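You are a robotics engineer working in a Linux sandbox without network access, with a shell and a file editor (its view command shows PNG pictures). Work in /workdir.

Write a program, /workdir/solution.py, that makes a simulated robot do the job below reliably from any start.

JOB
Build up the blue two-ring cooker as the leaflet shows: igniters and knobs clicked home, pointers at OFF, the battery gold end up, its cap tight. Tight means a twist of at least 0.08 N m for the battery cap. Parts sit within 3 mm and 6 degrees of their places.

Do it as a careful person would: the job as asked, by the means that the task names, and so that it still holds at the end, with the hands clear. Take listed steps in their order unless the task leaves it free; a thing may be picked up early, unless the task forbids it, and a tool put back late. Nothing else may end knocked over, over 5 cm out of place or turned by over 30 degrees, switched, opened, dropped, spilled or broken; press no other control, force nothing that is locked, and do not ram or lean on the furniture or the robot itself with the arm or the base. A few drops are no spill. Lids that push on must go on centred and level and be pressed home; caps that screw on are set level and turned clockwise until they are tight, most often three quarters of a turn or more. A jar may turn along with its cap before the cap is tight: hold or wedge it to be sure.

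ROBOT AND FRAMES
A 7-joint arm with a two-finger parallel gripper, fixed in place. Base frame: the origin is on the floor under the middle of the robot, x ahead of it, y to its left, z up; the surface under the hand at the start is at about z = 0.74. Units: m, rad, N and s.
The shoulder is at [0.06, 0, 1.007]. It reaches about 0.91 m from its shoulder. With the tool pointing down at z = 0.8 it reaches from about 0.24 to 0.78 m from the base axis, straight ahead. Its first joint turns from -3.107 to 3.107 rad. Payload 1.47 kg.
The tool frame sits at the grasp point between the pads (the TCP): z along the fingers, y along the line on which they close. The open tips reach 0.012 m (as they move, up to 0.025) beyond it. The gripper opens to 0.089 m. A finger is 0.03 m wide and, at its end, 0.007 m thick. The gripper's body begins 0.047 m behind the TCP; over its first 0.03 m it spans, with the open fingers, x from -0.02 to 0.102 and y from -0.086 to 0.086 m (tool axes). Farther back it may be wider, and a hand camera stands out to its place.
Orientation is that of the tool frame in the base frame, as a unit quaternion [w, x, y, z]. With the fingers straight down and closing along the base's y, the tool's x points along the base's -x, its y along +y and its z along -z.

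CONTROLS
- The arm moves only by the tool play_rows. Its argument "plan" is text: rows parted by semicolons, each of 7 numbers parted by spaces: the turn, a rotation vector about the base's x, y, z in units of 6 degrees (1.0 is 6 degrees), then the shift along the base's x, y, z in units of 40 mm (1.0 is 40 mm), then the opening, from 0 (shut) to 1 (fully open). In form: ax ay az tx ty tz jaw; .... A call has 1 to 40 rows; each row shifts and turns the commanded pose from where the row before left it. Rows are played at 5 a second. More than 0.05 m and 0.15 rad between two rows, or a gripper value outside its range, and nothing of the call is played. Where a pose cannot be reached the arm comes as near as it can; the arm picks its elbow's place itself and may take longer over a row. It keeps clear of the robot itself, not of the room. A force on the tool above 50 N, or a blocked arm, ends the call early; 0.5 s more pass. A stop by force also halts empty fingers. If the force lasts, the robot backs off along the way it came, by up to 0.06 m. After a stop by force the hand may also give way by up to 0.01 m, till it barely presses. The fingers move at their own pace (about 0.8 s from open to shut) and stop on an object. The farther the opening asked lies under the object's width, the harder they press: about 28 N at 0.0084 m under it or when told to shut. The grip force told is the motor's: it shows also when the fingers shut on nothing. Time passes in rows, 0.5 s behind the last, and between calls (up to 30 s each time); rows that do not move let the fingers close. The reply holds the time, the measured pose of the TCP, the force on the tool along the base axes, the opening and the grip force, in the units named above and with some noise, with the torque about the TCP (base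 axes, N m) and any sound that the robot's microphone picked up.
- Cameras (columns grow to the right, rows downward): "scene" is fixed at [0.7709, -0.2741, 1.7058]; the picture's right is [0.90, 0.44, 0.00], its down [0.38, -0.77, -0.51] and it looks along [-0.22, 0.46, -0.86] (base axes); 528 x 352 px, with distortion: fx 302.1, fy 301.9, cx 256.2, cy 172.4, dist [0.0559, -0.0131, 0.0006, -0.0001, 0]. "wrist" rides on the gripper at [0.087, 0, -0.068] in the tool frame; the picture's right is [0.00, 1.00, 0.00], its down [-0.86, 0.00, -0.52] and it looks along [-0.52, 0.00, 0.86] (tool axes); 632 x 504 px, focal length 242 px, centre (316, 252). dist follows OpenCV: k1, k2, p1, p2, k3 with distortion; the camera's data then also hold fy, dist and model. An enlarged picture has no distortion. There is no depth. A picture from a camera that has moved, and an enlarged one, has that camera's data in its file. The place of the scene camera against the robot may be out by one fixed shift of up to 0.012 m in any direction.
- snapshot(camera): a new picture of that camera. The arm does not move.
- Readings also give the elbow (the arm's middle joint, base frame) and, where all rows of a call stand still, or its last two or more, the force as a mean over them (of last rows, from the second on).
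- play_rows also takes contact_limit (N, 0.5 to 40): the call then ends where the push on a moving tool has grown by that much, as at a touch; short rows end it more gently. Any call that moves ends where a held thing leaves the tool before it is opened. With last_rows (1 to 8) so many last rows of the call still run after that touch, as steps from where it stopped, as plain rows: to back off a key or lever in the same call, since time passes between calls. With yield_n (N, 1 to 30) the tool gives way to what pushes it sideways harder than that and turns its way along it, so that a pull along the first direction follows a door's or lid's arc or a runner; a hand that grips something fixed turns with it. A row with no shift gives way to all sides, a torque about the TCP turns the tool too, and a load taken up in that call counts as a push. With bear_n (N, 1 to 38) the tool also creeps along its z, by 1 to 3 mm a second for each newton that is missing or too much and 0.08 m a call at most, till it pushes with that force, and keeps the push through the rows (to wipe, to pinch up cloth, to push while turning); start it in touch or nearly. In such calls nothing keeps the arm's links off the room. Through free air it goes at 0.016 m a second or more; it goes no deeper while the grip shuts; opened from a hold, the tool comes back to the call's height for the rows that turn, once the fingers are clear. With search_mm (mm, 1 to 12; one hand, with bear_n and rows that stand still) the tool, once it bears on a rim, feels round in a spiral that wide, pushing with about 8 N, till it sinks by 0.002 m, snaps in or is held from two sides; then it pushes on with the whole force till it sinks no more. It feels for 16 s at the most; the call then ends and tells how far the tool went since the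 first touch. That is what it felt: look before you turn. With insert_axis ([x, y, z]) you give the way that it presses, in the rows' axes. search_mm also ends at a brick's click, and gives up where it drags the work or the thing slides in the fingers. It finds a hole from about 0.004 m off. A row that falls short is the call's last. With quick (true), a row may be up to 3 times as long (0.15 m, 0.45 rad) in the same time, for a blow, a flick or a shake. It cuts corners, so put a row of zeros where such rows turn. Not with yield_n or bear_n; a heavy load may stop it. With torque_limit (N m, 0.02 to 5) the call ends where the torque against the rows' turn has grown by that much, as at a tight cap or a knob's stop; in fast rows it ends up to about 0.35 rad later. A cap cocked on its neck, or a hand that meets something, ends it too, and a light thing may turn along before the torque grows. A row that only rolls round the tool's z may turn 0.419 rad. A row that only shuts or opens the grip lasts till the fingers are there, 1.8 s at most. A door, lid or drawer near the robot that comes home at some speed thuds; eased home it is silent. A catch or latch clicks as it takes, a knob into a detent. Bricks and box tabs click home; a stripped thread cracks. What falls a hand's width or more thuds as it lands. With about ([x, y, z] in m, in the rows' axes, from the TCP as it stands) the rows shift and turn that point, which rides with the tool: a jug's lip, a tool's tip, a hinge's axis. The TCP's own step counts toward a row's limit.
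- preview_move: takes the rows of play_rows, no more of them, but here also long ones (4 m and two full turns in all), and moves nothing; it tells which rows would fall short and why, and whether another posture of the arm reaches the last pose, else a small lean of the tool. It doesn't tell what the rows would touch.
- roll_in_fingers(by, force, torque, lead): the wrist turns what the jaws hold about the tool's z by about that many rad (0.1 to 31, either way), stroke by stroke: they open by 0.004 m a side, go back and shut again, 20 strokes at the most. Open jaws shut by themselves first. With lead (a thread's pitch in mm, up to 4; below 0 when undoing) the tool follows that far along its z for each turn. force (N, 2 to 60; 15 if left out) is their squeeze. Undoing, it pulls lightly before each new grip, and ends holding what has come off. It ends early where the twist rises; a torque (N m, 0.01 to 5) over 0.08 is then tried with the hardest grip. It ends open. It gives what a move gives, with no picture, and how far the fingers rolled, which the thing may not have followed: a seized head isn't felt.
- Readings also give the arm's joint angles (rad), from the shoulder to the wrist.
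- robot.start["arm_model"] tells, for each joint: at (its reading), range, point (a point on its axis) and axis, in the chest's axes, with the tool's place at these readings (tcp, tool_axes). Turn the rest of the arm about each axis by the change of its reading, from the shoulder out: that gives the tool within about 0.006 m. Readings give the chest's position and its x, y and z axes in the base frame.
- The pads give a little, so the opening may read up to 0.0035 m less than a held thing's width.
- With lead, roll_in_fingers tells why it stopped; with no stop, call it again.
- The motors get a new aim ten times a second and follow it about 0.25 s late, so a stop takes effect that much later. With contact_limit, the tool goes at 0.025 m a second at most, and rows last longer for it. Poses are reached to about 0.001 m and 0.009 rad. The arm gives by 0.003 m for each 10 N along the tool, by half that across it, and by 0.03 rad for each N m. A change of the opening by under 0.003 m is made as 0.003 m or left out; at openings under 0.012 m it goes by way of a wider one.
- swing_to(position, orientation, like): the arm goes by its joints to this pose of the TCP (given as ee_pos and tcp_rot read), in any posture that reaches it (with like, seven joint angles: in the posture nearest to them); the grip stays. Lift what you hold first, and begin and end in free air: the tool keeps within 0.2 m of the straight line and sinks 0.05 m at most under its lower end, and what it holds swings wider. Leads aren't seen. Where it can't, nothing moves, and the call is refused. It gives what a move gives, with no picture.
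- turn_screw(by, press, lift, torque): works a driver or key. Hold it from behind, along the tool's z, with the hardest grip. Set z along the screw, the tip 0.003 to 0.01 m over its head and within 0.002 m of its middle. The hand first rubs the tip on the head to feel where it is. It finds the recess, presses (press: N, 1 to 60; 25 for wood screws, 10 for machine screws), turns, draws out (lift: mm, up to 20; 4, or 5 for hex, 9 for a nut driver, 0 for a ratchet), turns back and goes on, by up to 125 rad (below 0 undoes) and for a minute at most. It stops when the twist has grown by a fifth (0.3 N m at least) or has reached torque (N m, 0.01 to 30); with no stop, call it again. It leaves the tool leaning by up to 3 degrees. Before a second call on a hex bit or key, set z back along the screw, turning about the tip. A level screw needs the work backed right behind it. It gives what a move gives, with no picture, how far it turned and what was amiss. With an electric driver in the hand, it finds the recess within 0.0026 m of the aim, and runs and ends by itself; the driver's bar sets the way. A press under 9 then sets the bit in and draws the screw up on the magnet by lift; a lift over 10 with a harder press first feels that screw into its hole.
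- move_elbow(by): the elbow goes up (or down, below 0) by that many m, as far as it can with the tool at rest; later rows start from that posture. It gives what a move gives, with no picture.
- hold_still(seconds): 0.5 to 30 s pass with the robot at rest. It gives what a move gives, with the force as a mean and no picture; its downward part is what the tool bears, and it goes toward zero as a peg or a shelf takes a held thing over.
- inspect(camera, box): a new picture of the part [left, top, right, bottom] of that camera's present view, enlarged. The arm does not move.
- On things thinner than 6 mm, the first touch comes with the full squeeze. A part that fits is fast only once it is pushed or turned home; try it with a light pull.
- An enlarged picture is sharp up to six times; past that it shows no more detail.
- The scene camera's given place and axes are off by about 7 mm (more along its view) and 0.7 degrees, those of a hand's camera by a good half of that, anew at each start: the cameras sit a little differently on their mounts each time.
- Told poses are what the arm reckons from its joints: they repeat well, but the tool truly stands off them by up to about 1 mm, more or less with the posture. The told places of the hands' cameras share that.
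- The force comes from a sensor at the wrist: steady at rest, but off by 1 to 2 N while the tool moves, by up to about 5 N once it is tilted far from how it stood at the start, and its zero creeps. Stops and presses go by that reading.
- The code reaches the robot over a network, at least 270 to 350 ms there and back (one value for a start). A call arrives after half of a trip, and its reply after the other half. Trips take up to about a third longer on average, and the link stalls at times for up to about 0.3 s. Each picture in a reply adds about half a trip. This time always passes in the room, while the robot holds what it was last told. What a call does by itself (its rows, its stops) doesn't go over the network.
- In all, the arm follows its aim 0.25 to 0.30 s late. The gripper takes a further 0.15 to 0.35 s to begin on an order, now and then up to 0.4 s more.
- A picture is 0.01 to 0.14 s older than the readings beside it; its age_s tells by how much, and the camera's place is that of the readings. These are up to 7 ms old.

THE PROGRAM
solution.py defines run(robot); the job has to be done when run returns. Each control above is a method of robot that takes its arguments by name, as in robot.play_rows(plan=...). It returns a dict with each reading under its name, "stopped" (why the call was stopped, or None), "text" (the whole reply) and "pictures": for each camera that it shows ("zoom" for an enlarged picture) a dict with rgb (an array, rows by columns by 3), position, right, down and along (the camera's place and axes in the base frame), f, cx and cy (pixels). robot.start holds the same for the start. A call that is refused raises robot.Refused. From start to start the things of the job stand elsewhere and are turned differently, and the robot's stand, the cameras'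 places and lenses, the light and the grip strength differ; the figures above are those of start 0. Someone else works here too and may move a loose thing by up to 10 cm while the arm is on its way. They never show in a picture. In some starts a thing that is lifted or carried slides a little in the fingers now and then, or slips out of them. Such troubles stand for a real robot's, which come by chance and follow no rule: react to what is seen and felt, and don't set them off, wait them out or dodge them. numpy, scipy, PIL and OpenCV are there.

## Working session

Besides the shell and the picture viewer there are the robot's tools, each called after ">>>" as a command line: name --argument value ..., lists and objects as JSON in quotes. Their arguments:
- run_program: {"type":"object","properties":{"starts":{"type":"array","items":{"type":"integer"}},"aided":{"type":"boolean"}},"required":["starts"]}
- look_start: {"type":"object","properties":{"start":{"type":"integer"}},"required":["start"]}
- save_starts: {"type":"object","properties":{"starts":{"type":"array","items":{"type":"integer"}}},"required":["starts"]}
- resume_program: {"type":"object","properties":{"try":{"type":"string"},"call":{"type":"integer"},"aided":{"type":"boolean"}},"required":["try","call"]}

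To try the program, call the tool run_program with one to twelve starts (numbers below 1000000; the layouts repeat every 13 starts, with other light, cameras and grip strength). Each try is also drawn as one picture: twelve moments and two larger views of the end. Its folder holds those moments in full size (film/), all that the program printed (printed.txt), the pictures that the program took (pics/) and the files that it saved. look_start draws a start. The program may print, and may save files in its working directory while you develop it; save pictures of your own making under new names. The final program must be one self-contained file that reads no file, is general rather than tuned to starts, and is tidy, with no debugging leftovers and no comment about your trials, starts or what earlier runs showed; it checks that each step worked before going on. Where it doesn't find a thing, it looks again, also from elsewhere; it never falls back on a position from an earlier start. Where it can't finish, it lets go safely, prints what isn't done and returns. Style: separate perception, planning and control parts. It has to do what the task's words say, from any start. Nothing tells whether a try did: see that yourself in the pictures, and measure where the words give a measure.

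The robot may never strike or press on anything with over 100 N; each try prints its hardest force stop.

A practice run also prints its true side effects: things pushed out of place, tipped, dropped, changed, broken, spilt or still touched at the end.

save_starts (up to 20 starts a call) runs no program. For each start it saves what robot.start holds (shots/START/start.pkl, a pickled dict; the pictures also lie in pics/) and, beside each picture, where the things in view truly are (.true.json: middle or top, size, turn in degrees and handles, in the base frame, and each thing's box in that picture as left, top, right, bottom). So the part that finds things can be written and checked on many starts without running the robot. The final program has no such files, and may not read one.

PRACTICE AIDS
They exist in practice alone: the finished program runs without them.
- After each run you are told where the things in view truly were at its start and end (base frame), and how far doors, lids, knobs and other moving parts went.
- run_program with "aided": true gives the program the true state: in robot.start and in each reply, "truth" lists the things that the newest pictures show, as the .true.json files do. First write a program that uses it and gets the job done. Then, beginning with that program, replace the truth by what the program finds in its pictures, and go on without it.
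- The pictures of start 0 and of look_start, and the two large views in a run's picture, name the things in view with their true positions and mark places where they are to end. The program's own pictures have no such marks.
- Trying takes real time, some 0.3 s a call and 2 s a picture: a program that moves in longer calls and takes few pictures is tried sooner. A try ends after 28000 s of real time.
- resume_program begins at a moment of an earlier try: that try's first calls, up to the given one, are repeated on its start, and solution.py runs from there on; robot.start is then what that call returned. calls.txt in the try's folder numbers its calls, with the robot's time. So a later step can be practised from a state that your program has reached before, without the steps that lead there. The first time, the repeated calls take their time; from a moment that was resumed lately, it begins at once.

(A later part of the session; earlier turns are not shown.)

View /workdir/dev/a.png

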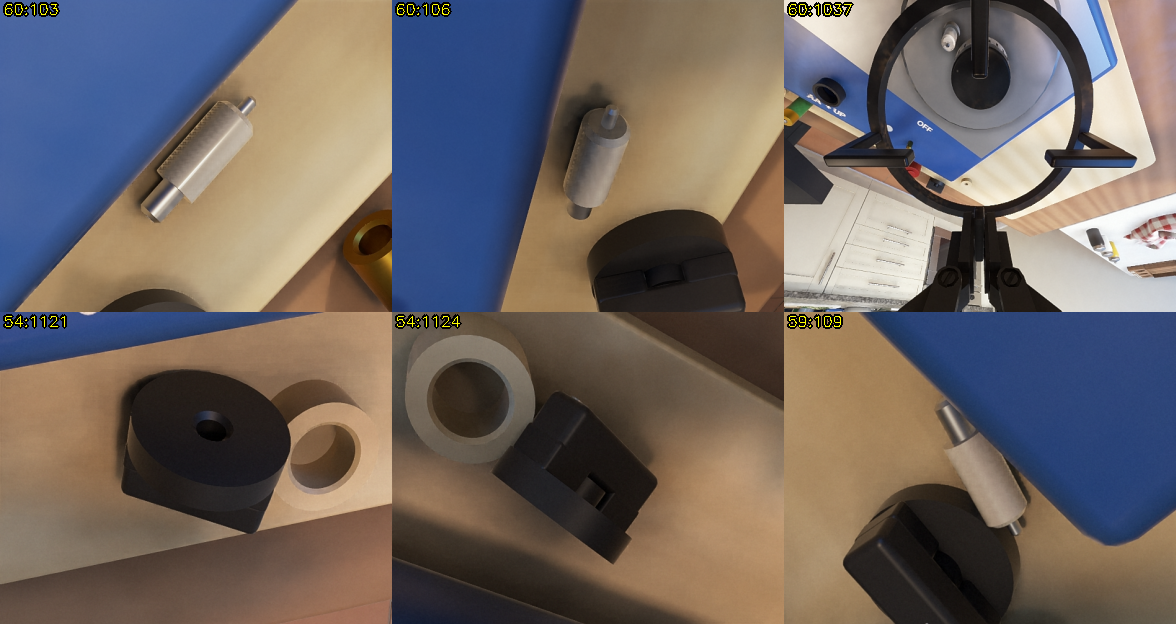

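```bash
cd /workdir; wc -l src/*; cat src/00_base* src/10_models* src/11_grips* src/12_kinds*
```

```text
   130 src/00_base.py
   230 src/10_models.py
    78 src/11_grips.py
   169 src/12_kinds.py
    84 src/14_terrain.py
    61 src/15_kinematics.py
   218 src/20_cameras.py
   289 src/22_matching.py
    65 src/30_space.py
   138 src/32_grasps.py
   173 src/40_control.py
   219 src/50_workplace.py
   210 src/55_handling.py
   111 src/60_job.py
  2175 total
"""Builds up the two-ring cooker in the order of its leaflet.

Sections: geometry, models of the things, perception, planning, control, and the job itself.
Lengths are in metres and poses are 4 x 4 matrices; only the tables of shapes are in millimetres.
"""
from dataclasses import dataclass, field, replace
from functools import cached_property, lru_cache

import cv2
import numpy as np
from numpy.lib.stride_tricks import sliding_window_view
from scipy.optimize import least_squares
from scipy.spatial.distance import cdist
from scipy.spatial.transform import Rotation

MM = 0.001
DEG = np.pi / 180
X, Y, Z = np.eye(3)
TABLE_HEIGHT = 0.74


class Trouble(Exception):
    """A move did not work out and may be tried anew; the message tells what was seen or felt."""


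class Slipped(Trouble):
    """The held part has left the fingers."""


class Stuck(Exception):
    """The job can't go on."""


# ======================================================================================
# Geometry
# ======================================================================================

def turn(vector):
    return Rotation.from_rotvec(vector).as_matrix()


def turn_vector(matrix):
    return Rotation.from_matrix(matrix).as_rotvec()


def pose(position=(0, 0, 0), rotation=None):
    result = np.eye(4)
    result[:3, 3] = position
    if rotation is not None:
        result[:3, :3] = rotation
    return result


def inverse(frame):
    return pose(-frame[:3, :3].T @ frame[:3, 3], frame[:3, :3].T)


def apply(frame, points):
    return np.asarray(points) @ frame[:3, :3].T + frame[:3, 3]


def carried(frames, points):
    """The points as each of many frames places them."""
    return points @ frames[:, :3, :3].transpose(0, 2, 1) + frames[:, None, :3, 3]


def shifted(frame, offset):
    return pose(frame[:3, 3] + offset, frame[:3, :3])


def nudge(step):
    """The pose of a step given as a shift followed by a rotation vector."""
    return pose(step[:3], turn(step[3:6]))


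def unit(vector):
    return vector / (np.linalg.norm(vector, axis=-1, keepdims=True) + 1e-12)


def angle_between(a, b):
    return np.arccos(np.clip(np.sum(unit(a) * unit(b), axis=-1), -1, 1))


def level_direction(azimuth):
    return np.array([np.cos(azimuth), np.sin(azimuth), 0.0])


def direction_at(azimuth, rise):
    return np.cos(rise) * level_direction(azimuth) + np.sin(rise) * Z


def shortest_turn(a, b):
    """The smallest rotation that takes direction a to direction b."""
    axis = np.cross(a, b)
    if np.linalg.norm(axis) < 1e-9:
        axis = np.cross(a, X if abs(a[0]) < 0.9 else Y)
    return turn(unit(axis) * angle_between(a, b))


def spaced(low, high, step):
    return np.linspace(low, high, max(2, int(np.ceil(abs(high - low) / step)) + 1))


def around(count):
    return np.arange(count) * 2 * np.pi / count


def grid(*axes):
    return np.stack(np.meshgrid(*axes, indexing="ij"), -1).reshape(-1, len(axes))


def box_surface(low, high, step):
    points = grid(*[spaced(a, b, step) for a, b in zip(low, high)])
    return points[(np.isclose(points, low) | np.isclose(points, high)).any(1)]


def round_kernel(radius):
    return cv2.getStructuringElement(cv2.MORPH_ELLIPSE, (2 * radius + 1, 2 * radius + 1))


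def ring_kernel(inner, outer):
    """A filter that averages over a ring of cells."""
    distances = np.hypot(*np.mgrid[-outer:outer + 1, -outer:outer + 1])
    ring = np.float32((distances >= inner) & (distances <= outer))
    return ring / ring.sum()


FINGERS_DOWN = np.diag([-1.0, 1.0, -1.0])


# ======================================================================================
# Models: the parts, the cooker and the hand
# ======================================================================================

class Shape:
    """A solid: a (radius, height) profile turned about z, with bars and painted lines on it."""

    CELL = 0.1 * MM

    def __init__(self, profile, bars=(), lines=()):
        self.profile = np.array(profile, float) * MM
        self.bars = np.array(bars, float).reshape(-1, 2, 3) * MM
        self.lines = np.concatenate([np.array(lines, float).reshape(-1, 2, 3) * MM, self._bar_edges()])
        self.radius = self.profile[:, 0].max()
        self.height = max([self.profile[:, 1].max(), *self.bars[:, 1, 2]])
        self.middle = Z * self.height / 2
        widest = self.profile[self.profile[:, 0] == self.radius, 1]
        self.flip = pose(Z * (widest.min() + widest.max()), turn(X * np.pi))  # turns it over and keeps its widest wall
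        self.size = np.hypot(2 * self.radius, self.height)
        self.grain = float(np.clip(self.size / 70, 0.4 * MM, 1.2 * MM))
        self.cloud = self._surface(self.grain)
        self.sparse = self._surface(max(2 * MM, self.size / 30))
        self._section = self._draw_section()
        self._steps = np.r_[np.arange(0.4, 2.1, 0.4) * MM, spaced(2.5 * MM, self.size, self.size / 45)]

    def _bar_edges(self):
        edges = []
        for bar in self.bars:
            corners = grid(*bar.T)
            edges += [(a, b) for i, a in enumerate(corners) for b in corners[:i] if np.sum(a != b) == 1]
        return np.array(edges).reshape(-1, 2, 3)

    def _surface(self, step):
        points = [box_surface(low, high, step) for low, high in self.bars]
        for a, b in zip(self.profile, np.roll(self.profile, -1, 0)):
            for share in np.linspace(0, 1, int(np.linalg.norm(b - a) / step) + 1, endpoint=False):
                radius, height = a + share * (b - a)
                angles = around(int(2 * np.pi * radius / step) + 1)
                points.append(np.c_[radius * np.cos(angles), radius * np.sin(angles), 0 * angles + height])
        return np.vstack(points)

    def _draw_section(self):
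        section = np.zeros((int(self.height / self.CELL) + 12, int(self.radius / self.CELL) + 6), np.uint8)
        cv2.fillPoly(section, [np.round(self.profile / self.CELL + [0, 5]).astype(np.int32)], 1)
        return cv2.erode(section, np.ones((5, 5)), borderValue=1) > 0

    def contains(self, points):
        rows, columns = self._section.shape
        row = np.clip(points[..., 2] / self.CELL + 5.5, 0, rows - 1).astype(int)
        column = np.minimum(np.hypot(points[..., 0], points[..., 1]) / self.CELL + 0.5, columns - 1).astype(int)
        inside = self._section[row, column]
        for low, high in self.bars + np.array([[0.2 * MM], [-0.2 * MM]]):
            within = np.ones_like(inside)
            for axis in range(3):
                within &= (points[..., axis] > low[axis]) & (points[..., axis] < high[axis])
            inside |= within
        return inside

    def outline(self, eye, step):
        """Points and tangents of the creases and contours that are seen from the eye."""
        points, tangents = [], []
        lines = list(self.lines)
        distance, azimuth = np.hypot(eye[0], eye[1]), np.arctan2(eye[1], eye[0])
        for (radius, height), (next_radius, next_height) in zip(self.profile, np.roll(self.profile, -1, 0)):
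            if radius == 0:
                continue
            angles = around(int(2 * np.pi * radius / step) + 4)
            points.append(np.c_[radius * np.cos(angles), radius * np.sin(angles), 0 * angles + height])
            tangents.append(np.c_[-np.sin(angles), np.cos(angles), 0 * angles])
            if next_radius == radius and next_height > height and distance > radius:
                for side in (1, -1):
                    foot = radius * level_direction(azimuth + side * np.arccos(radius / distance))
                    lines.append((foot + Z * height, foot + Z * next_height))
        for a, b in lines:
            count = int(np.linalg.norm(b - a) / step) + 1
            points.append(a + np.outer((np.arange(count) + 0.5) / count, b - a))
            tangents.append(np.tile(unit(b - a), (count, 1)))
        points, tangents = np.vstack(points), np.vstack(tangents)
        seen = self.shows(eye, points) & (abs(np.sum(unit(eye - points) * tangents, axis=1)) < 0.97)
        return points[seen], tangents[seen]

    def shows(self, eye, points):
        return ~self.contains(points[:, None] + unit(eye - points)[:, None] * self._steps[:, None]).any(1)

    def on_silhouette(self, eye, points):
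        """Whether the line of sight only grazes the solid at each point."""
        return ~self.contains(points[:, None] - unit(eye - points)[:, None] * self._steps[2::2, None]).any(1)


def crown_shape(radius):
    wall, recess, spigot = radius, radius - 6, radius - 7.4
    return Shape([(8.8, 0), (spigot, 0), (spigot, 5.9), (wall, 5.9), (wall, 18), (recess + 1.05, 18),
                  (recess, 16.95), (recess, 11.45), (8.8, 11.45)])


def burner_cap_shape(radius):
    wall, spigot = radius, radius - 6.4
    return Shape([(9.7, 0), (spigot, 0), (spigot, 6), (wall, 6), (wall, 12.35), (wall - 0.7, 13.4), (0, 14.2), (0, 6),
                  (9.7, 6)])


def support_shape():
    bars = [np.sort(np.round(bar @ turn(Z * azimuth).T, 3), axis=0) for azimuth in around(4)
            for bar in ([(67.7, -2.6, 10), (73.7, 2.6, 43.2)], [(34.6, -2.6, 43.2), (73.7, 2.6, 54.1)])]
    return Shape([(66.4, 0), (73, 0), (73, 10), (66.4, 10)], bars)


def cup_shape(radius):
    return Shape([(0, 0), (radius, 0), (radius, 12), (radius - 3.1, 12), (radius - 4.1, 11), (radius - 4.1, 0.1),
                  (4, 0.1), (4, 6.5), (2.5, 8), (0, 8)])


IGNITER_SHAPE = Shape([(0, 0), (1.7, 0), (2.5, 0.8), (2.5, 7.5), (4.55, 7.5), (4.55, 24.7), (3.5, 25.7),
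                       (1.25, 25.7), (1.25, 29), (0, 29)])
TUBE_SHAPE = Shape([(5.4, 0), (8.03, 0), (8.03, 22.1), (5.4, 22.1), (4.4, 21), (4.4, 1.1)])
BATTERY_SHAPE = Shape([(0, 0), (7, 0), (7, 35.7), (7, 48.7), (2.7, 48.9), (2.7, 50.1), (0, 50.1)])
BATTERY_CAP_SHAPE = Shape([(12.3, 0), (14.6, 0), (14.6, 22.9), (13.7, 24.1), (7.9, 24.1), (7.9, 26.5), (0, 27),
                           (0, 22), (11.2, 22), (11.2, 1)])
KNOB_SHAPE = Shape([(3.5, 0), (17.05, 0), (17.05, 7), (0, 7), (0, 6), (3.5, 6)],
                   [[(-16.1, -5.2, 7), (16.1, 5.2, 22)]],
                   [[(3, side, 22.2), (15, side, 22.2)] for side in (-1.35, 1.35)]
                   + [[(end, -1.35, 22.2), (end, 1.35, 22.2)] for end in (3, 15)])
SOCKET_SHAPE = Shape([(0, 0), (6, 0), (6, 8), (3.7, 8), (2.7, 7), (2.7, 0.1), (0, 0.1)])
SPINDLE_SHAPE = Shape([(0, 0), (3, 0), (3, 11), (2, 12), (0, 12)])
WELL_SHAPE = Shape([(7.7, 0), (10.9, 0), (10.9, 12), (8.95, 12), (7.7, 10.75)])
SMALL_HOLDER_SHAPE = Shape([(2.9, 0), (11, 0), (11, 8.7), (2.9, 8.7)])
LARGE_HOLDER_SHAPE = Shape([(7.8, 0), (13, 0), (13, 13.9), (7.8, 13.9)])
DISC_SHAPE = Shape([(0, 0), (65, 0), (62, 3.7), (0, 3.7)])

# The cooker's frame lies on its panel midway between the spindles: x to the small ring, y to the back.
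PANEL_DOTS = np.array([(-112.1, 0.8, 0.1), (-105.1, -20.75, 0.1), (55.9, 0.8, 0.1), (62.9, -20.75, 0.1)]) * MM
BURNERS = np.array([(-84, 121, 4.7), (84, 121, 4.7)]) * MM
SOCKETS = np.array([(-46.6, 121, 4.7), (53.5, 121, 4.7)]) * MM
SPINDLES = np.array([(-84, 0, 0), (84, 0, 0)]) * MM
WELL = np.array([0, 5.0, 0]) * MM
PLATE_LEVEL, BOARD_LEVEL, TABLE_LEVEL = 1 * MM, -52 * MM, -64 * MM
PLATE_OUTLINE = np.array([(-166, 43), (166, 198)]) * MM
BODY_OUTLINE = np.array([(-171, -30), (171, 205)]) * MM
BOARD_OUTLINE = np.array([(-430, -97.2), (430, 222.8)]) * MM
SEARCH_OUTLINE = np.array([(-600, -150), (600, 340)]) * MM
# Blocks that the arm keeps out of: the gas inlet, the leaning leaflet, and the ends of the table with their things.
KEEP_OUT = ([(np.array([(-25, 205), (25, 240)]) * MM, 0)]
            + [(np.array([(-290, front), (260, 590)]) * MM, level * MM)
               for front, level in ((238, 30), (285, 120), (330, 215))]
            + [(np.array([(left, -140), (left + 170, 590)]) * MM, 20 * MM) for left in (-800, 630)])
CUP_SHAPES = (cup_shape(26.1), cup_shape(19.1))
FIXTURES = ([(shape, at) for shape, at in zip(CUP_SHAPES, BURNERS)] + [(WELL_SHAPE, WELL)]
            + [(SOCKET_SHAPE, at) for at in SOCKETS] + [(SPINDLE_SHAPE, at) for at in SPINDLES]
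            + [(DISC_SHAPE, at - Z * DISC_SHAPE.height) for at in BURNERS]
            + [(SMALL_HOLDER_SHAPE, np.array([side * 225.1 * MM, -57.2 * MM, BOARD_LEVEL])) for side in (-1, 1)]
            + [(LARGE_HOLDER_SHAPE, np.array([-60.3 * MM, -72.3 * MM, BOARD_LEVEL]))])


class Hand:
    """The gripper with its camera, in the tool frame."""

    OPEN = 88.8 * MM
    SIDE_ROOM = 3.5 * MM
    HALF_WIDTH = 16.5 * MM
    CORNER = 4 * MM
    THICKNESS = 6.5 * MM
    BODY = np.array([[(-28, -54, -85), (28, 54, -49)], [(-40, -52, -210), (40, 52, -85)],
                     [(-62, -21, -130), (-35, 21, -80)], [(74, -17, -110), (114, 17, -66)],
                     [(35, -8, -135), (80, 8, -92)]]) * MM

    @staticmethod
    def reach(gap):
        """How far the fingertips stand beyond the TCP; they swing on links."""
        return np.sqrt((54 * MM) ** 2 - (gap / 2 - 9.5 * MM) ** 2) - 28.9 * MM

    @classmethod
    def finger_boxes(cls, gap):
        """Plate, rib and links of both fingers."""
        inner, outer, tip = gap / 2, gap / 2 + cls.THICKNESS, cls.reach(gap)
        right = np.array([[(-cls.HALF_WIDTH, inner, tip - 42 * MM), (cls.HALF_WIDTH, outer, tip)],
                          [(-8.5 * MM, outer, tip - 42 * MM), (8.5 * MM, outer + 6 * MM, tip - 9 * MM)],
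                          [(-15 * MM, inner, -60 * MM), (15 * MM, outer + 12 * MM, tip - 40 * MM)],
                          [(-9 * MM, outer, -80 * MM), (9 * MM, outer + 46 * MM - 0.13 * gap, tip - 55 * MM)]])
        return np.concatenate([right, np.sort(right * [1, -1, 1], axis=1)])

    @classmethod
    @lru_cache(maxsize=64)
    def finger_points(cls, gap):
        """Points on the outer ends of the fingers, whose corners are rounded."""
        boxes = cls.finger_boxes(gap)
        points = np.vstack([box_surface(low, high, 3.3 * MM) for low, high in boxes[[0, 1, 4, 5]]])
        centres = np.c_[np.sign(points[:, 0]) * (cls.HALF_WIDTH - cls.CORNER), points[:, 1],
                        np.full(len(points), cls.reach(gap) - cls.CORNER)]
        corner = (abs(points[:, 0]) > abs(centres[:, 0])) & (points[:, 2] > centres[:, 2])
        points[corner] = centres[corner] + cls.CORNER * unit(points[corner] - centres[corner])
        rim = (abs(points[:, 0]) > cls.HALF_WIDTH - 1e-6) | corner | (points[:, 2] > cls.reach(gap) - 14 * MM)
        return points[rim]

    @classmethod
    @lru_cache(maxsize=64)
    def body_points(cls, gap):
        boxes = np.concatenate([cls.BODY, cls.finger_boxes(gap)[[2, 3, 6, 7]]])
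        return np.vstack([box_surface(low, high, 16 * MM) for low, high in boxes])
< truncated lines 345-348 >
....body_points(gap)[::2]])

    @classmethod
    def opening_for(cls, width):
        return max(width + 2 * cls.SIDE_ROOM, 13 * MM)

    @classmethod
    @lru_cache(maxsize=64)
    def closing_points(cls, width):
        """Points on the fingers as they stand open round a thing of that width, and on their tips once shut on it."""
        shut = cls.finger_points(width)
        return np.vstack([cls.finger_points(cls.opening_for(width)), shut[shut[:, 2] > cls.reach(width) - 3 * MM]])

    @classmethod
    def on_pads(cls, points, gap):
        """Which points lie between the pads, well away from their edges."""
        beyond = np.stack([abs(points[..., 0]) - cls.HALF_WIDTH, points[..., 2] - cls.reach(gap)]) + cls.CORNER
        return (np.hypot(*np.maximum(beyond, 0)) < cls.CORNER - MM) & (points[..., 2] > cls.reach(gap) - 34 * MM)

    @classmethod
    def hides(cls, eye, points, gap, margin):
        """Which of the points the fingers or the palm hide from the eye."""
        boxes = np.concatenate([cls.finger_boxes(gap), cls.BODY[:1]]) + np.array([[-margin], [margin]])
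        rays = points - eye
        shares = (boxes[:, :, None] - eye) / np.where(abs(rays) < 1e-9, 1e-9, rays)
        enter, leave = shares.min(1).max(-1), shares.max(1).min(-1)
        return ((enter < leave) & (enter < 1) & (leave > 0)).any(0)


@dataclass(eq=False)
class Handle:
    """Two opposite faces of a part. In each of its `frames` the fingers close along y and bear on the `spots`."""

    width: float
    spots: np.ndarray
    frames: np.ndarray
    rotations: np.ndarray
    cost: float = 0.0
    whole: bool = False                 # whether the pads must cover all of the spots


def tilted_tools(steepest, rolls=(0,)):
    """Rotations of the tool that close along y and lean by up to that many degrees from straight down."""
    tilts = np.arange(-steepest, steepest + 1, 7.5) * DEG
    return np.array([turn(Y * tilt) @ FINGERS_DOWN @ turn(Z * roll) for roll in rolls for tilt in tilts])


def yawed(count):
    return np.array([pose(rotation=turn(Z * yaw)) for yaw in around(count)])


def wall_handle(radius, low, high, steepest, frames=yawed(24), cost=0.0):
    spots = grid([0], [0], spaced(low, high, 0.5)) * MM
    return Handle(2 * radius * MM, spots, frames, tilted_tools(steepest), cost)


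def bar_handle(thickness, lengthwise, upward, steepest, frames):
    spots = grid(spaced(*lengthwise, 2), [0], spaced(*upward, 1.2)) * MM
    return Handle(thickness * MM, spots, frames, tilted_tools(steepest, (0, np.pi)))


def end_handle(length, radius):
    """The two ends of a lying part, by which it can be fetched from beside a wall."""
    spots = grid([-radius, radius], [-length / 2, length / 2], [-radius, radius]) * MM
    frames = yawed(24) @ pose(Z * length / 2 * MM, turn(X * np.pi / 2))
    rolls = np.array([0, -6, 6, -12, 12, 180, 174, 186, 168, 192]) * DEG
    return Handle(length * MM, spots, frames, tilted_tools(0, rolls), 2.4, whole=True)


class Grips:
    """The ways to hold a part by a handle with one rotation of the tool: the tool's places, and a cost for each."""

    LEAST_HOLD = 3 * MM

    def __init__(self, shape, handle, rotation):
        self.handle, self.rotation = handle, rotation
        reach, spots = Hand.reach(handle.width), handle.spots @ rotation * [1, 0, 1]
        middle, half = spots.mean(0), np.ptp(spots, axis=0) / 2
        step = np.clip(shape.size / 20, 1.25 * MM, 2.5 * MM)
        steps = int((Hand.HALF_WIDTH + half[0]) / step)
        places = middle - grid(np.arange(-steps, steps + 1) * step, [0],
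                               reach - np.arange(MM - half[2], max(half[2] + 5 * MM, 14 * MM), max(MM, half[2] / 12)))
        held = Hand.on_pads(spots - places[:, None], handle.width)
        shares = held / np.maximum(1, held.sum(1, keepdims=True))
        centres = shares @ spots
        lengths = np.sqrt(12 * np.maximum(0, shares @ np.sum(spots ** 2, axis=1) - np.sum(centres ** 2, axis=1)))
        cloud = apply(inverse(handle.frames[0]), shape.sparse) @ rotation
        good = (held.all(1) if handle.whole else lengths > self.LEAST_HOLD) & ~self._strikes(cloud, places)
        off_pad = abs(centres - places)[:, 0] / Hand.HALF_WIDTH
        lever = np.linalg.norm(centres - cloud.mean(0), axis=1)
        weakness = lengths / 0.02 if handle.whole else 12 * MM / np.maximum(lengths, self.LEAST_HOLD)
        costs = handle.cost + weakness + 0.3 * off_pad + lever / 0.1
        self.places, self.costs = places[good] @ rotation.T, costs[good]

    def _strikes(self, cloud, places):
        """Whether the part, given along the tool's axes, is in the way of the hand as that comes to each place."""
        width, margin = self.handle.width, np.array([[-1, 0, -1000], [1, 0, 1]]) * MM
        gaps = [Hand.opening_for(width) + MM] + ([] if self.handle.whole else [width + 2 * MM])
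        fingers = [Hand.finger_boxes(gap) + margin for gap in gaps]
        struck = np.zeros(len(places), bool)
        for low, high in np.concatenate([*fingers, Hand.BODY + 8 * margin]):
            beside = cloud[(cloud[:, 1] > low[1]) & (cloud[:, 1] < high[1])]
            across, along = (beside[:, axis] - places[:, axis, None] for axis in (0, 2))
            struck |= ((across > low[0]) & (across < high[0]) & (along < high[2])).any(1)
        return struck


def upright(yaws=(0,)):
    return list(turn(np.outer(yaws, Z)))


def leaning(angle, count, yaws=(0,), sweep=2 * np.pi):
    return [turn(level_direction(azimuth) * angle * DEG) @ rotation
            for azimuth in around(count) * sweep / (2 * np.pi) for rotation in upright(yaws)]


def tipped(axis, angle, count):
    """A part turned over about one of its own axes, either way, and facing in `count` directions."""
    return [yaw @ turn(axis * side * angle * DEG) for side in (1, -1) for yaw in upright(around(count))]


def band(radius, heights, count=8):
    return np.array([radius * level_direction(azimuth) + Z * height
                     for height in heights for azimuth in around(count)]) * MM


@dataclass(eq=False)
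class Kind:
    """One sort of part: what it looks like, how it may rest and how it can be held."""

    name: str
    shape: Shape
    rests: list                         # the rotations in which it is looked for
    patches: list                       # colours, each with points that have it
    handles: list
    layovers: list                      # sets of rotations in which it can be set down, the seat's neighbour first
    alike: np.ndarray = field(default_factory=lambda: yawed(24))    # turns that make no difference to it
    count: int = 1
    showiest_height: float = 12 * MM

    @cached_property
    def grips(self):
        every = [Grips(self.shape, handle, rotation) for handle in self.handles for rotation in handle.rotations]
        return [grips for grips in every if len(grips.costs)]

    def middle(self, frame):
        return apply(frame, self.shape.middle)

    def resting(self, rotation, point):
        """Its pose with that rotation, standing on the level of the point with its middle over it."""
        lowest = ((self.shape.sparse - self.shape.middle) @ rotation[2]).min()
        return pose(point - Z * lowest - rotation @ self.shape.middle, rotation)

    def settled(self, frame):
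        """Where it comes to rest when it is let go in that pose: from a lean it drops back onto its foot."""
        if not 20 * DEG < angle_between(frame[:3, 2], Z) < 75 * DEG:
            return frame
        points = apply(frame, self.shape.sparse)
        hinge = points[points[:, 2].argmin()]
        dropped = pose(hinge, shortest_turn(frame[:3, 2], Z)) @ pose(-hinge) @ frame
        return self.resting(dropped[:3, :3], np.r_[self.middle(dropped)[:2], hinge[2]])

    def squared(self, frame, cooker):
        """The same pose of a round part with its y level, and along the cooker's where it stands upright."""
        if len(self.alike) < 24:
            return frame
        axis = frame[:3, 2]
        x = unit(np.cross(np.cross(Z, axis) if abs(axis[2]) < 0.99 else cooker[:3, 1], axis))
        return pose(frame[:3, 3], np.c_[x, np.cross(axis, x), axis])


STANDING, LYING, OVERTURNED = upright(), leaning(90, 12), leaning(180, 1)
KNOB_YAWS, SUPPORT_YAWS = around(20), around(22) / 4
DISC_RESTS = STANDING + OVERTURNED + [rotation for angle, count in ((12, 6), (24, 12), (36, 18), (60, 24), (90, 30),
                                                                    (156, 12), (168, 6))
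                                      for rotation in leaning(angle, count)]
DISC_LAYOVERS = [STANDING, leaning(70, 12), OVERTURNED]
KNOB_RESTS = (upright(KNOB_YAWS) + leaning(27, 10, KNOB_YAWS) + leaning(39, 14, KNOB_YAWS)
              + tipped(Y, 93.6, 20) + tipped(X, 128, 20) + leaning(180, 1, KNOB_YAWS))
SUPPORT_RESTS = upright(SUPPORT_YAWS) + leaning(8.5, 8, SUPPORT_YAWS) + leaning(18, 12, SUPPORT_YAWS[::2])
EITHER_END_UP = np.concatenate([yawed(24), yawed(24) @ pose(Z * TUBE_SHAPE.height, turn(Y * np.pi))])


def crown_kind(name, radius):
    patches = [("pale", np.r_[band(radius - 2.5, [18], 16), band(radius - 3.5, [5.9], 16)])]
    return Kind(name, crown_shape(radius), DISC_RESTS, patches, [wall_handle(radius, 5.9, 18, 142.5)], DISC_LAYOVERS)


def burner_cap_kind(name, radius):
    patches = [("dark", np.r_[band(radius - 3, [13.5], 16), band(radius - 9, [0], 16)])]
    return Kind(name, burner_cap_shape(radius), DISC_RESTS, patches, [wall_handle(radius, 6, 12.35, 142.5)],
                DISC_LAYOVERS)


IGNITER = Kind("igniter", IGNITER_SHAPE, STANDING + leaning(90, 36), [("pale", band(4.55, [11, 16, 21]))],
               [wall_handle(4.55, 7.5, 24.7, 135), wall_handle(2.5, 0.8, 7.5, 135, cost=0.5), end_handle(25.7, 0.5)],
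               [LYING], count=2, showiest_height=5 * MM)
TUBE = Kind("mixing tube", TUBE_SHAPE, STANDING + leaning(30, 10) + leaning(55, 16) + leaning(90, 18, sweep=np.pi),
            [("brass", np.r_[band(8.03, [4, 11, 18]), band(6.7, [0, 22.1])])],
            [wall_handle(8.03, 0, 22.1, 90, EITHER_END_UP), end_handle(22.1, 2.5)], [STANDING, LYING],
            EITHER_END_UP, count=2)
CROWNS = (crown_kind("large crown", 29), crown_kind("small crown", 22))
BURNER_CAPS = (burner_cap_kind("large burner cap", 29), burner_cap_kind("small burner cap", 22))
SUPPORT = Kind("pan support", support_shape(), SUPPORT_RESTS,
               [("dark", np.r_[band(70, [10], 20), band(45, [54.1], 4), band(62, [54.1], 4)])],
               [bar_handle(6, (34.6, 73.7), (43.2, 54.1), 60, yawed(4))], [upright(around(3) / 4)], yawed(4), count=2)
BATTERY = Kind("battery", BATTERY_SHAPE, STANDING + leaning(90, 40) + OVERTURNED,
               [("green", band(7, [18, 24, 30])), ("brass", np.r_[band(7, [39, 45]), band(5, [48.8])])],
               [wall_handle(7, 0, 48.7, 135), end_handle(50.1, 1)], [STANDING, LYING], showiest_height=25 * MM)
BATTERY_CAP = Kind("battery cap", BATTERY_CAP_SHAPE, STANDING + leaning(90, 30) + OVERTURNED,
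                   [("red", np.r_[band(14.6, [5, 12, 19]), band(11, [24.1])])],
                   [wall_handle(14.6, 0, 22.9, 135)], [STANDING, LYING])
KNOB = Kind("knob", KNOB_SHAPE, KNOB_RESTS,
            [("dark", np.r_[band(14, [0, 7], 12), np.array([(x, 0, 22) for x in (-13, -9, -5)]) * MM]),
             ("white", np.array([(x, 0, 22) for x in (6, 9, 12)]) * MM)],
            [bar_handle(12, (-16.1, 16.1), (7, 22), 127.5, yawed(1)),
             *[wall_handle(17.05, 0, 7, 142.5, frame[None], cost=3) for frame in yawed(4)[1::2]]],
            [upright(around(4)), tipped(X, 45, 4) + tipped(Y, 45, 4), tipped(X, 128, 4) + tipped(Y, 93.6, 4)],
            yawed(1), count=2)
KINDS = (SUPPORT, *BURNER_CAPS, *CROWNS, BATTERY_CAP, KNOB, BATTERY, TUBE, IGNITER)


@dataclass(eq=False)
class Place:
    """A pose that a part is to be put in, and how the hand may hold it there."""

    frame: np.ndarray
    slack: float = 0.0                  # how far above the pose it may be let go
    slant: float = 90 * DEG             # how far the tool may lean
    on_axis: bool = False               # whether the tool must stand on the part's axis


@dataclass(eq=False)
class Step:
    """One line of the leaflet: a part, its seat in the cooker's frame, and what takes it there."""

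    name: str
    kind: Kind
    seat: Place
    fixture: tuple                      # the shape that takes the part, and its place
    depth: float                        # the part's way from its first touch of the fixture to its seat
    fastening: str = ""                 # "click" or "thread"
    proud: float = 0.0                  # how far it stands above its seat until it is fastened
    covers: "Step" = None               # the step whose part it hides

    def misfit(self, frame):
        """How far a part, in the cooker's frame, is beside and above the seat, and by what angle it is turned."""
        offset = self.kind.middle(frame) - self.kind.middle(self.seat.frame)
        angles = angle_between((frame @ self.kind.alike)[:, :3, 2], Z)
        if len(self.kind.alike) < 24:
            angles = np.maximum(angles, angle_between((frame @ self.kind.alike)[:, :3, 0], self.seat.frame[:3, 0]))
        return np.hypot(*offset[:2]), offset[2], angles.min()


def leaflet_steps():
    def seat(position, slack, slant, yaw=0, on_axis=False):
        return Place(pose(position, turn(Z * yaw * DEG)), slack * MM, slant * DEG, on_axis)

    sides = ("left", "right")
    crown_rise, cap_rise = Z * 6.1 * MM, Z * 18.1 * MM
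    igniters = [Step(f"{side} igniter", IGNITER, seat(at + Z * 0.4 * MM, 2, 50), (SOCKET_SHAPE, at), 7.6 * MM,
                     "click", 1.4 * MM) for side, at in zip(sides, SOCKETS)]
    tubes = [Step(f"{side} mixing tube", TUBE, seat(at, 2, 30), (cup, at), 8 * MM)
             for side, cup, at in zip(sides, CUP_SHAPES, BURNERS)]
    crowns = [Step(kind.name, kind, seat(at + crown_rise, 0, 45), (cup, at), 16 * MM, covers=tube)
              for kind, cup, at, tube in zip(CROWNS, CUP_SHAPES, BURNERS, tubes)]
    caps = [Step(kind.name, kind, seat(at + cap_rise, 2, 45), (crown.kind.shape, at + crown_rise), 6 * MM, covers=crown)
            for kind, at, crown in zip(BURNER_CAPS, BURNERS, crowns)]
    supports = [Step(f"{side} pan support", SUPPORT, seat(np.r_[at[:2], PLATE_LEVEL], 0, 60, 45),
                     (cap.kind.shape, at + cap_rise), 4 * MM) for side, at, cap in zip(sides, BURNERS, caps)]
    battery = Step("battery", BATTERY, seat(WELL - Z * 24 * MM, 12, 45), (WELL_SHAPE, WELL), 36 * MM)
    battery_cap = Step("battery cap", BATTERY_CAP, seat(WELL + Z * 6.2 * MM, 0, 3, on_axis=True), (WELL_SHAPE, WELL),
                       5.8 * MM, "thread", 3.8 * MM, covers=battery)
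    knobs = [Step(f"{side} knob", KNOB, seat(at + Z * 0.8 * MM, 0, 30, 90), (SPINDLE_SHAPE, at), 11.2 * MM,
                  "click", 1.3 * MM) for side, at in zip(sides, SPINDLES)]
    return [*igniters, *tubes, *crowns, *caps, *supports, battery, battery_cap, *knobs]
```

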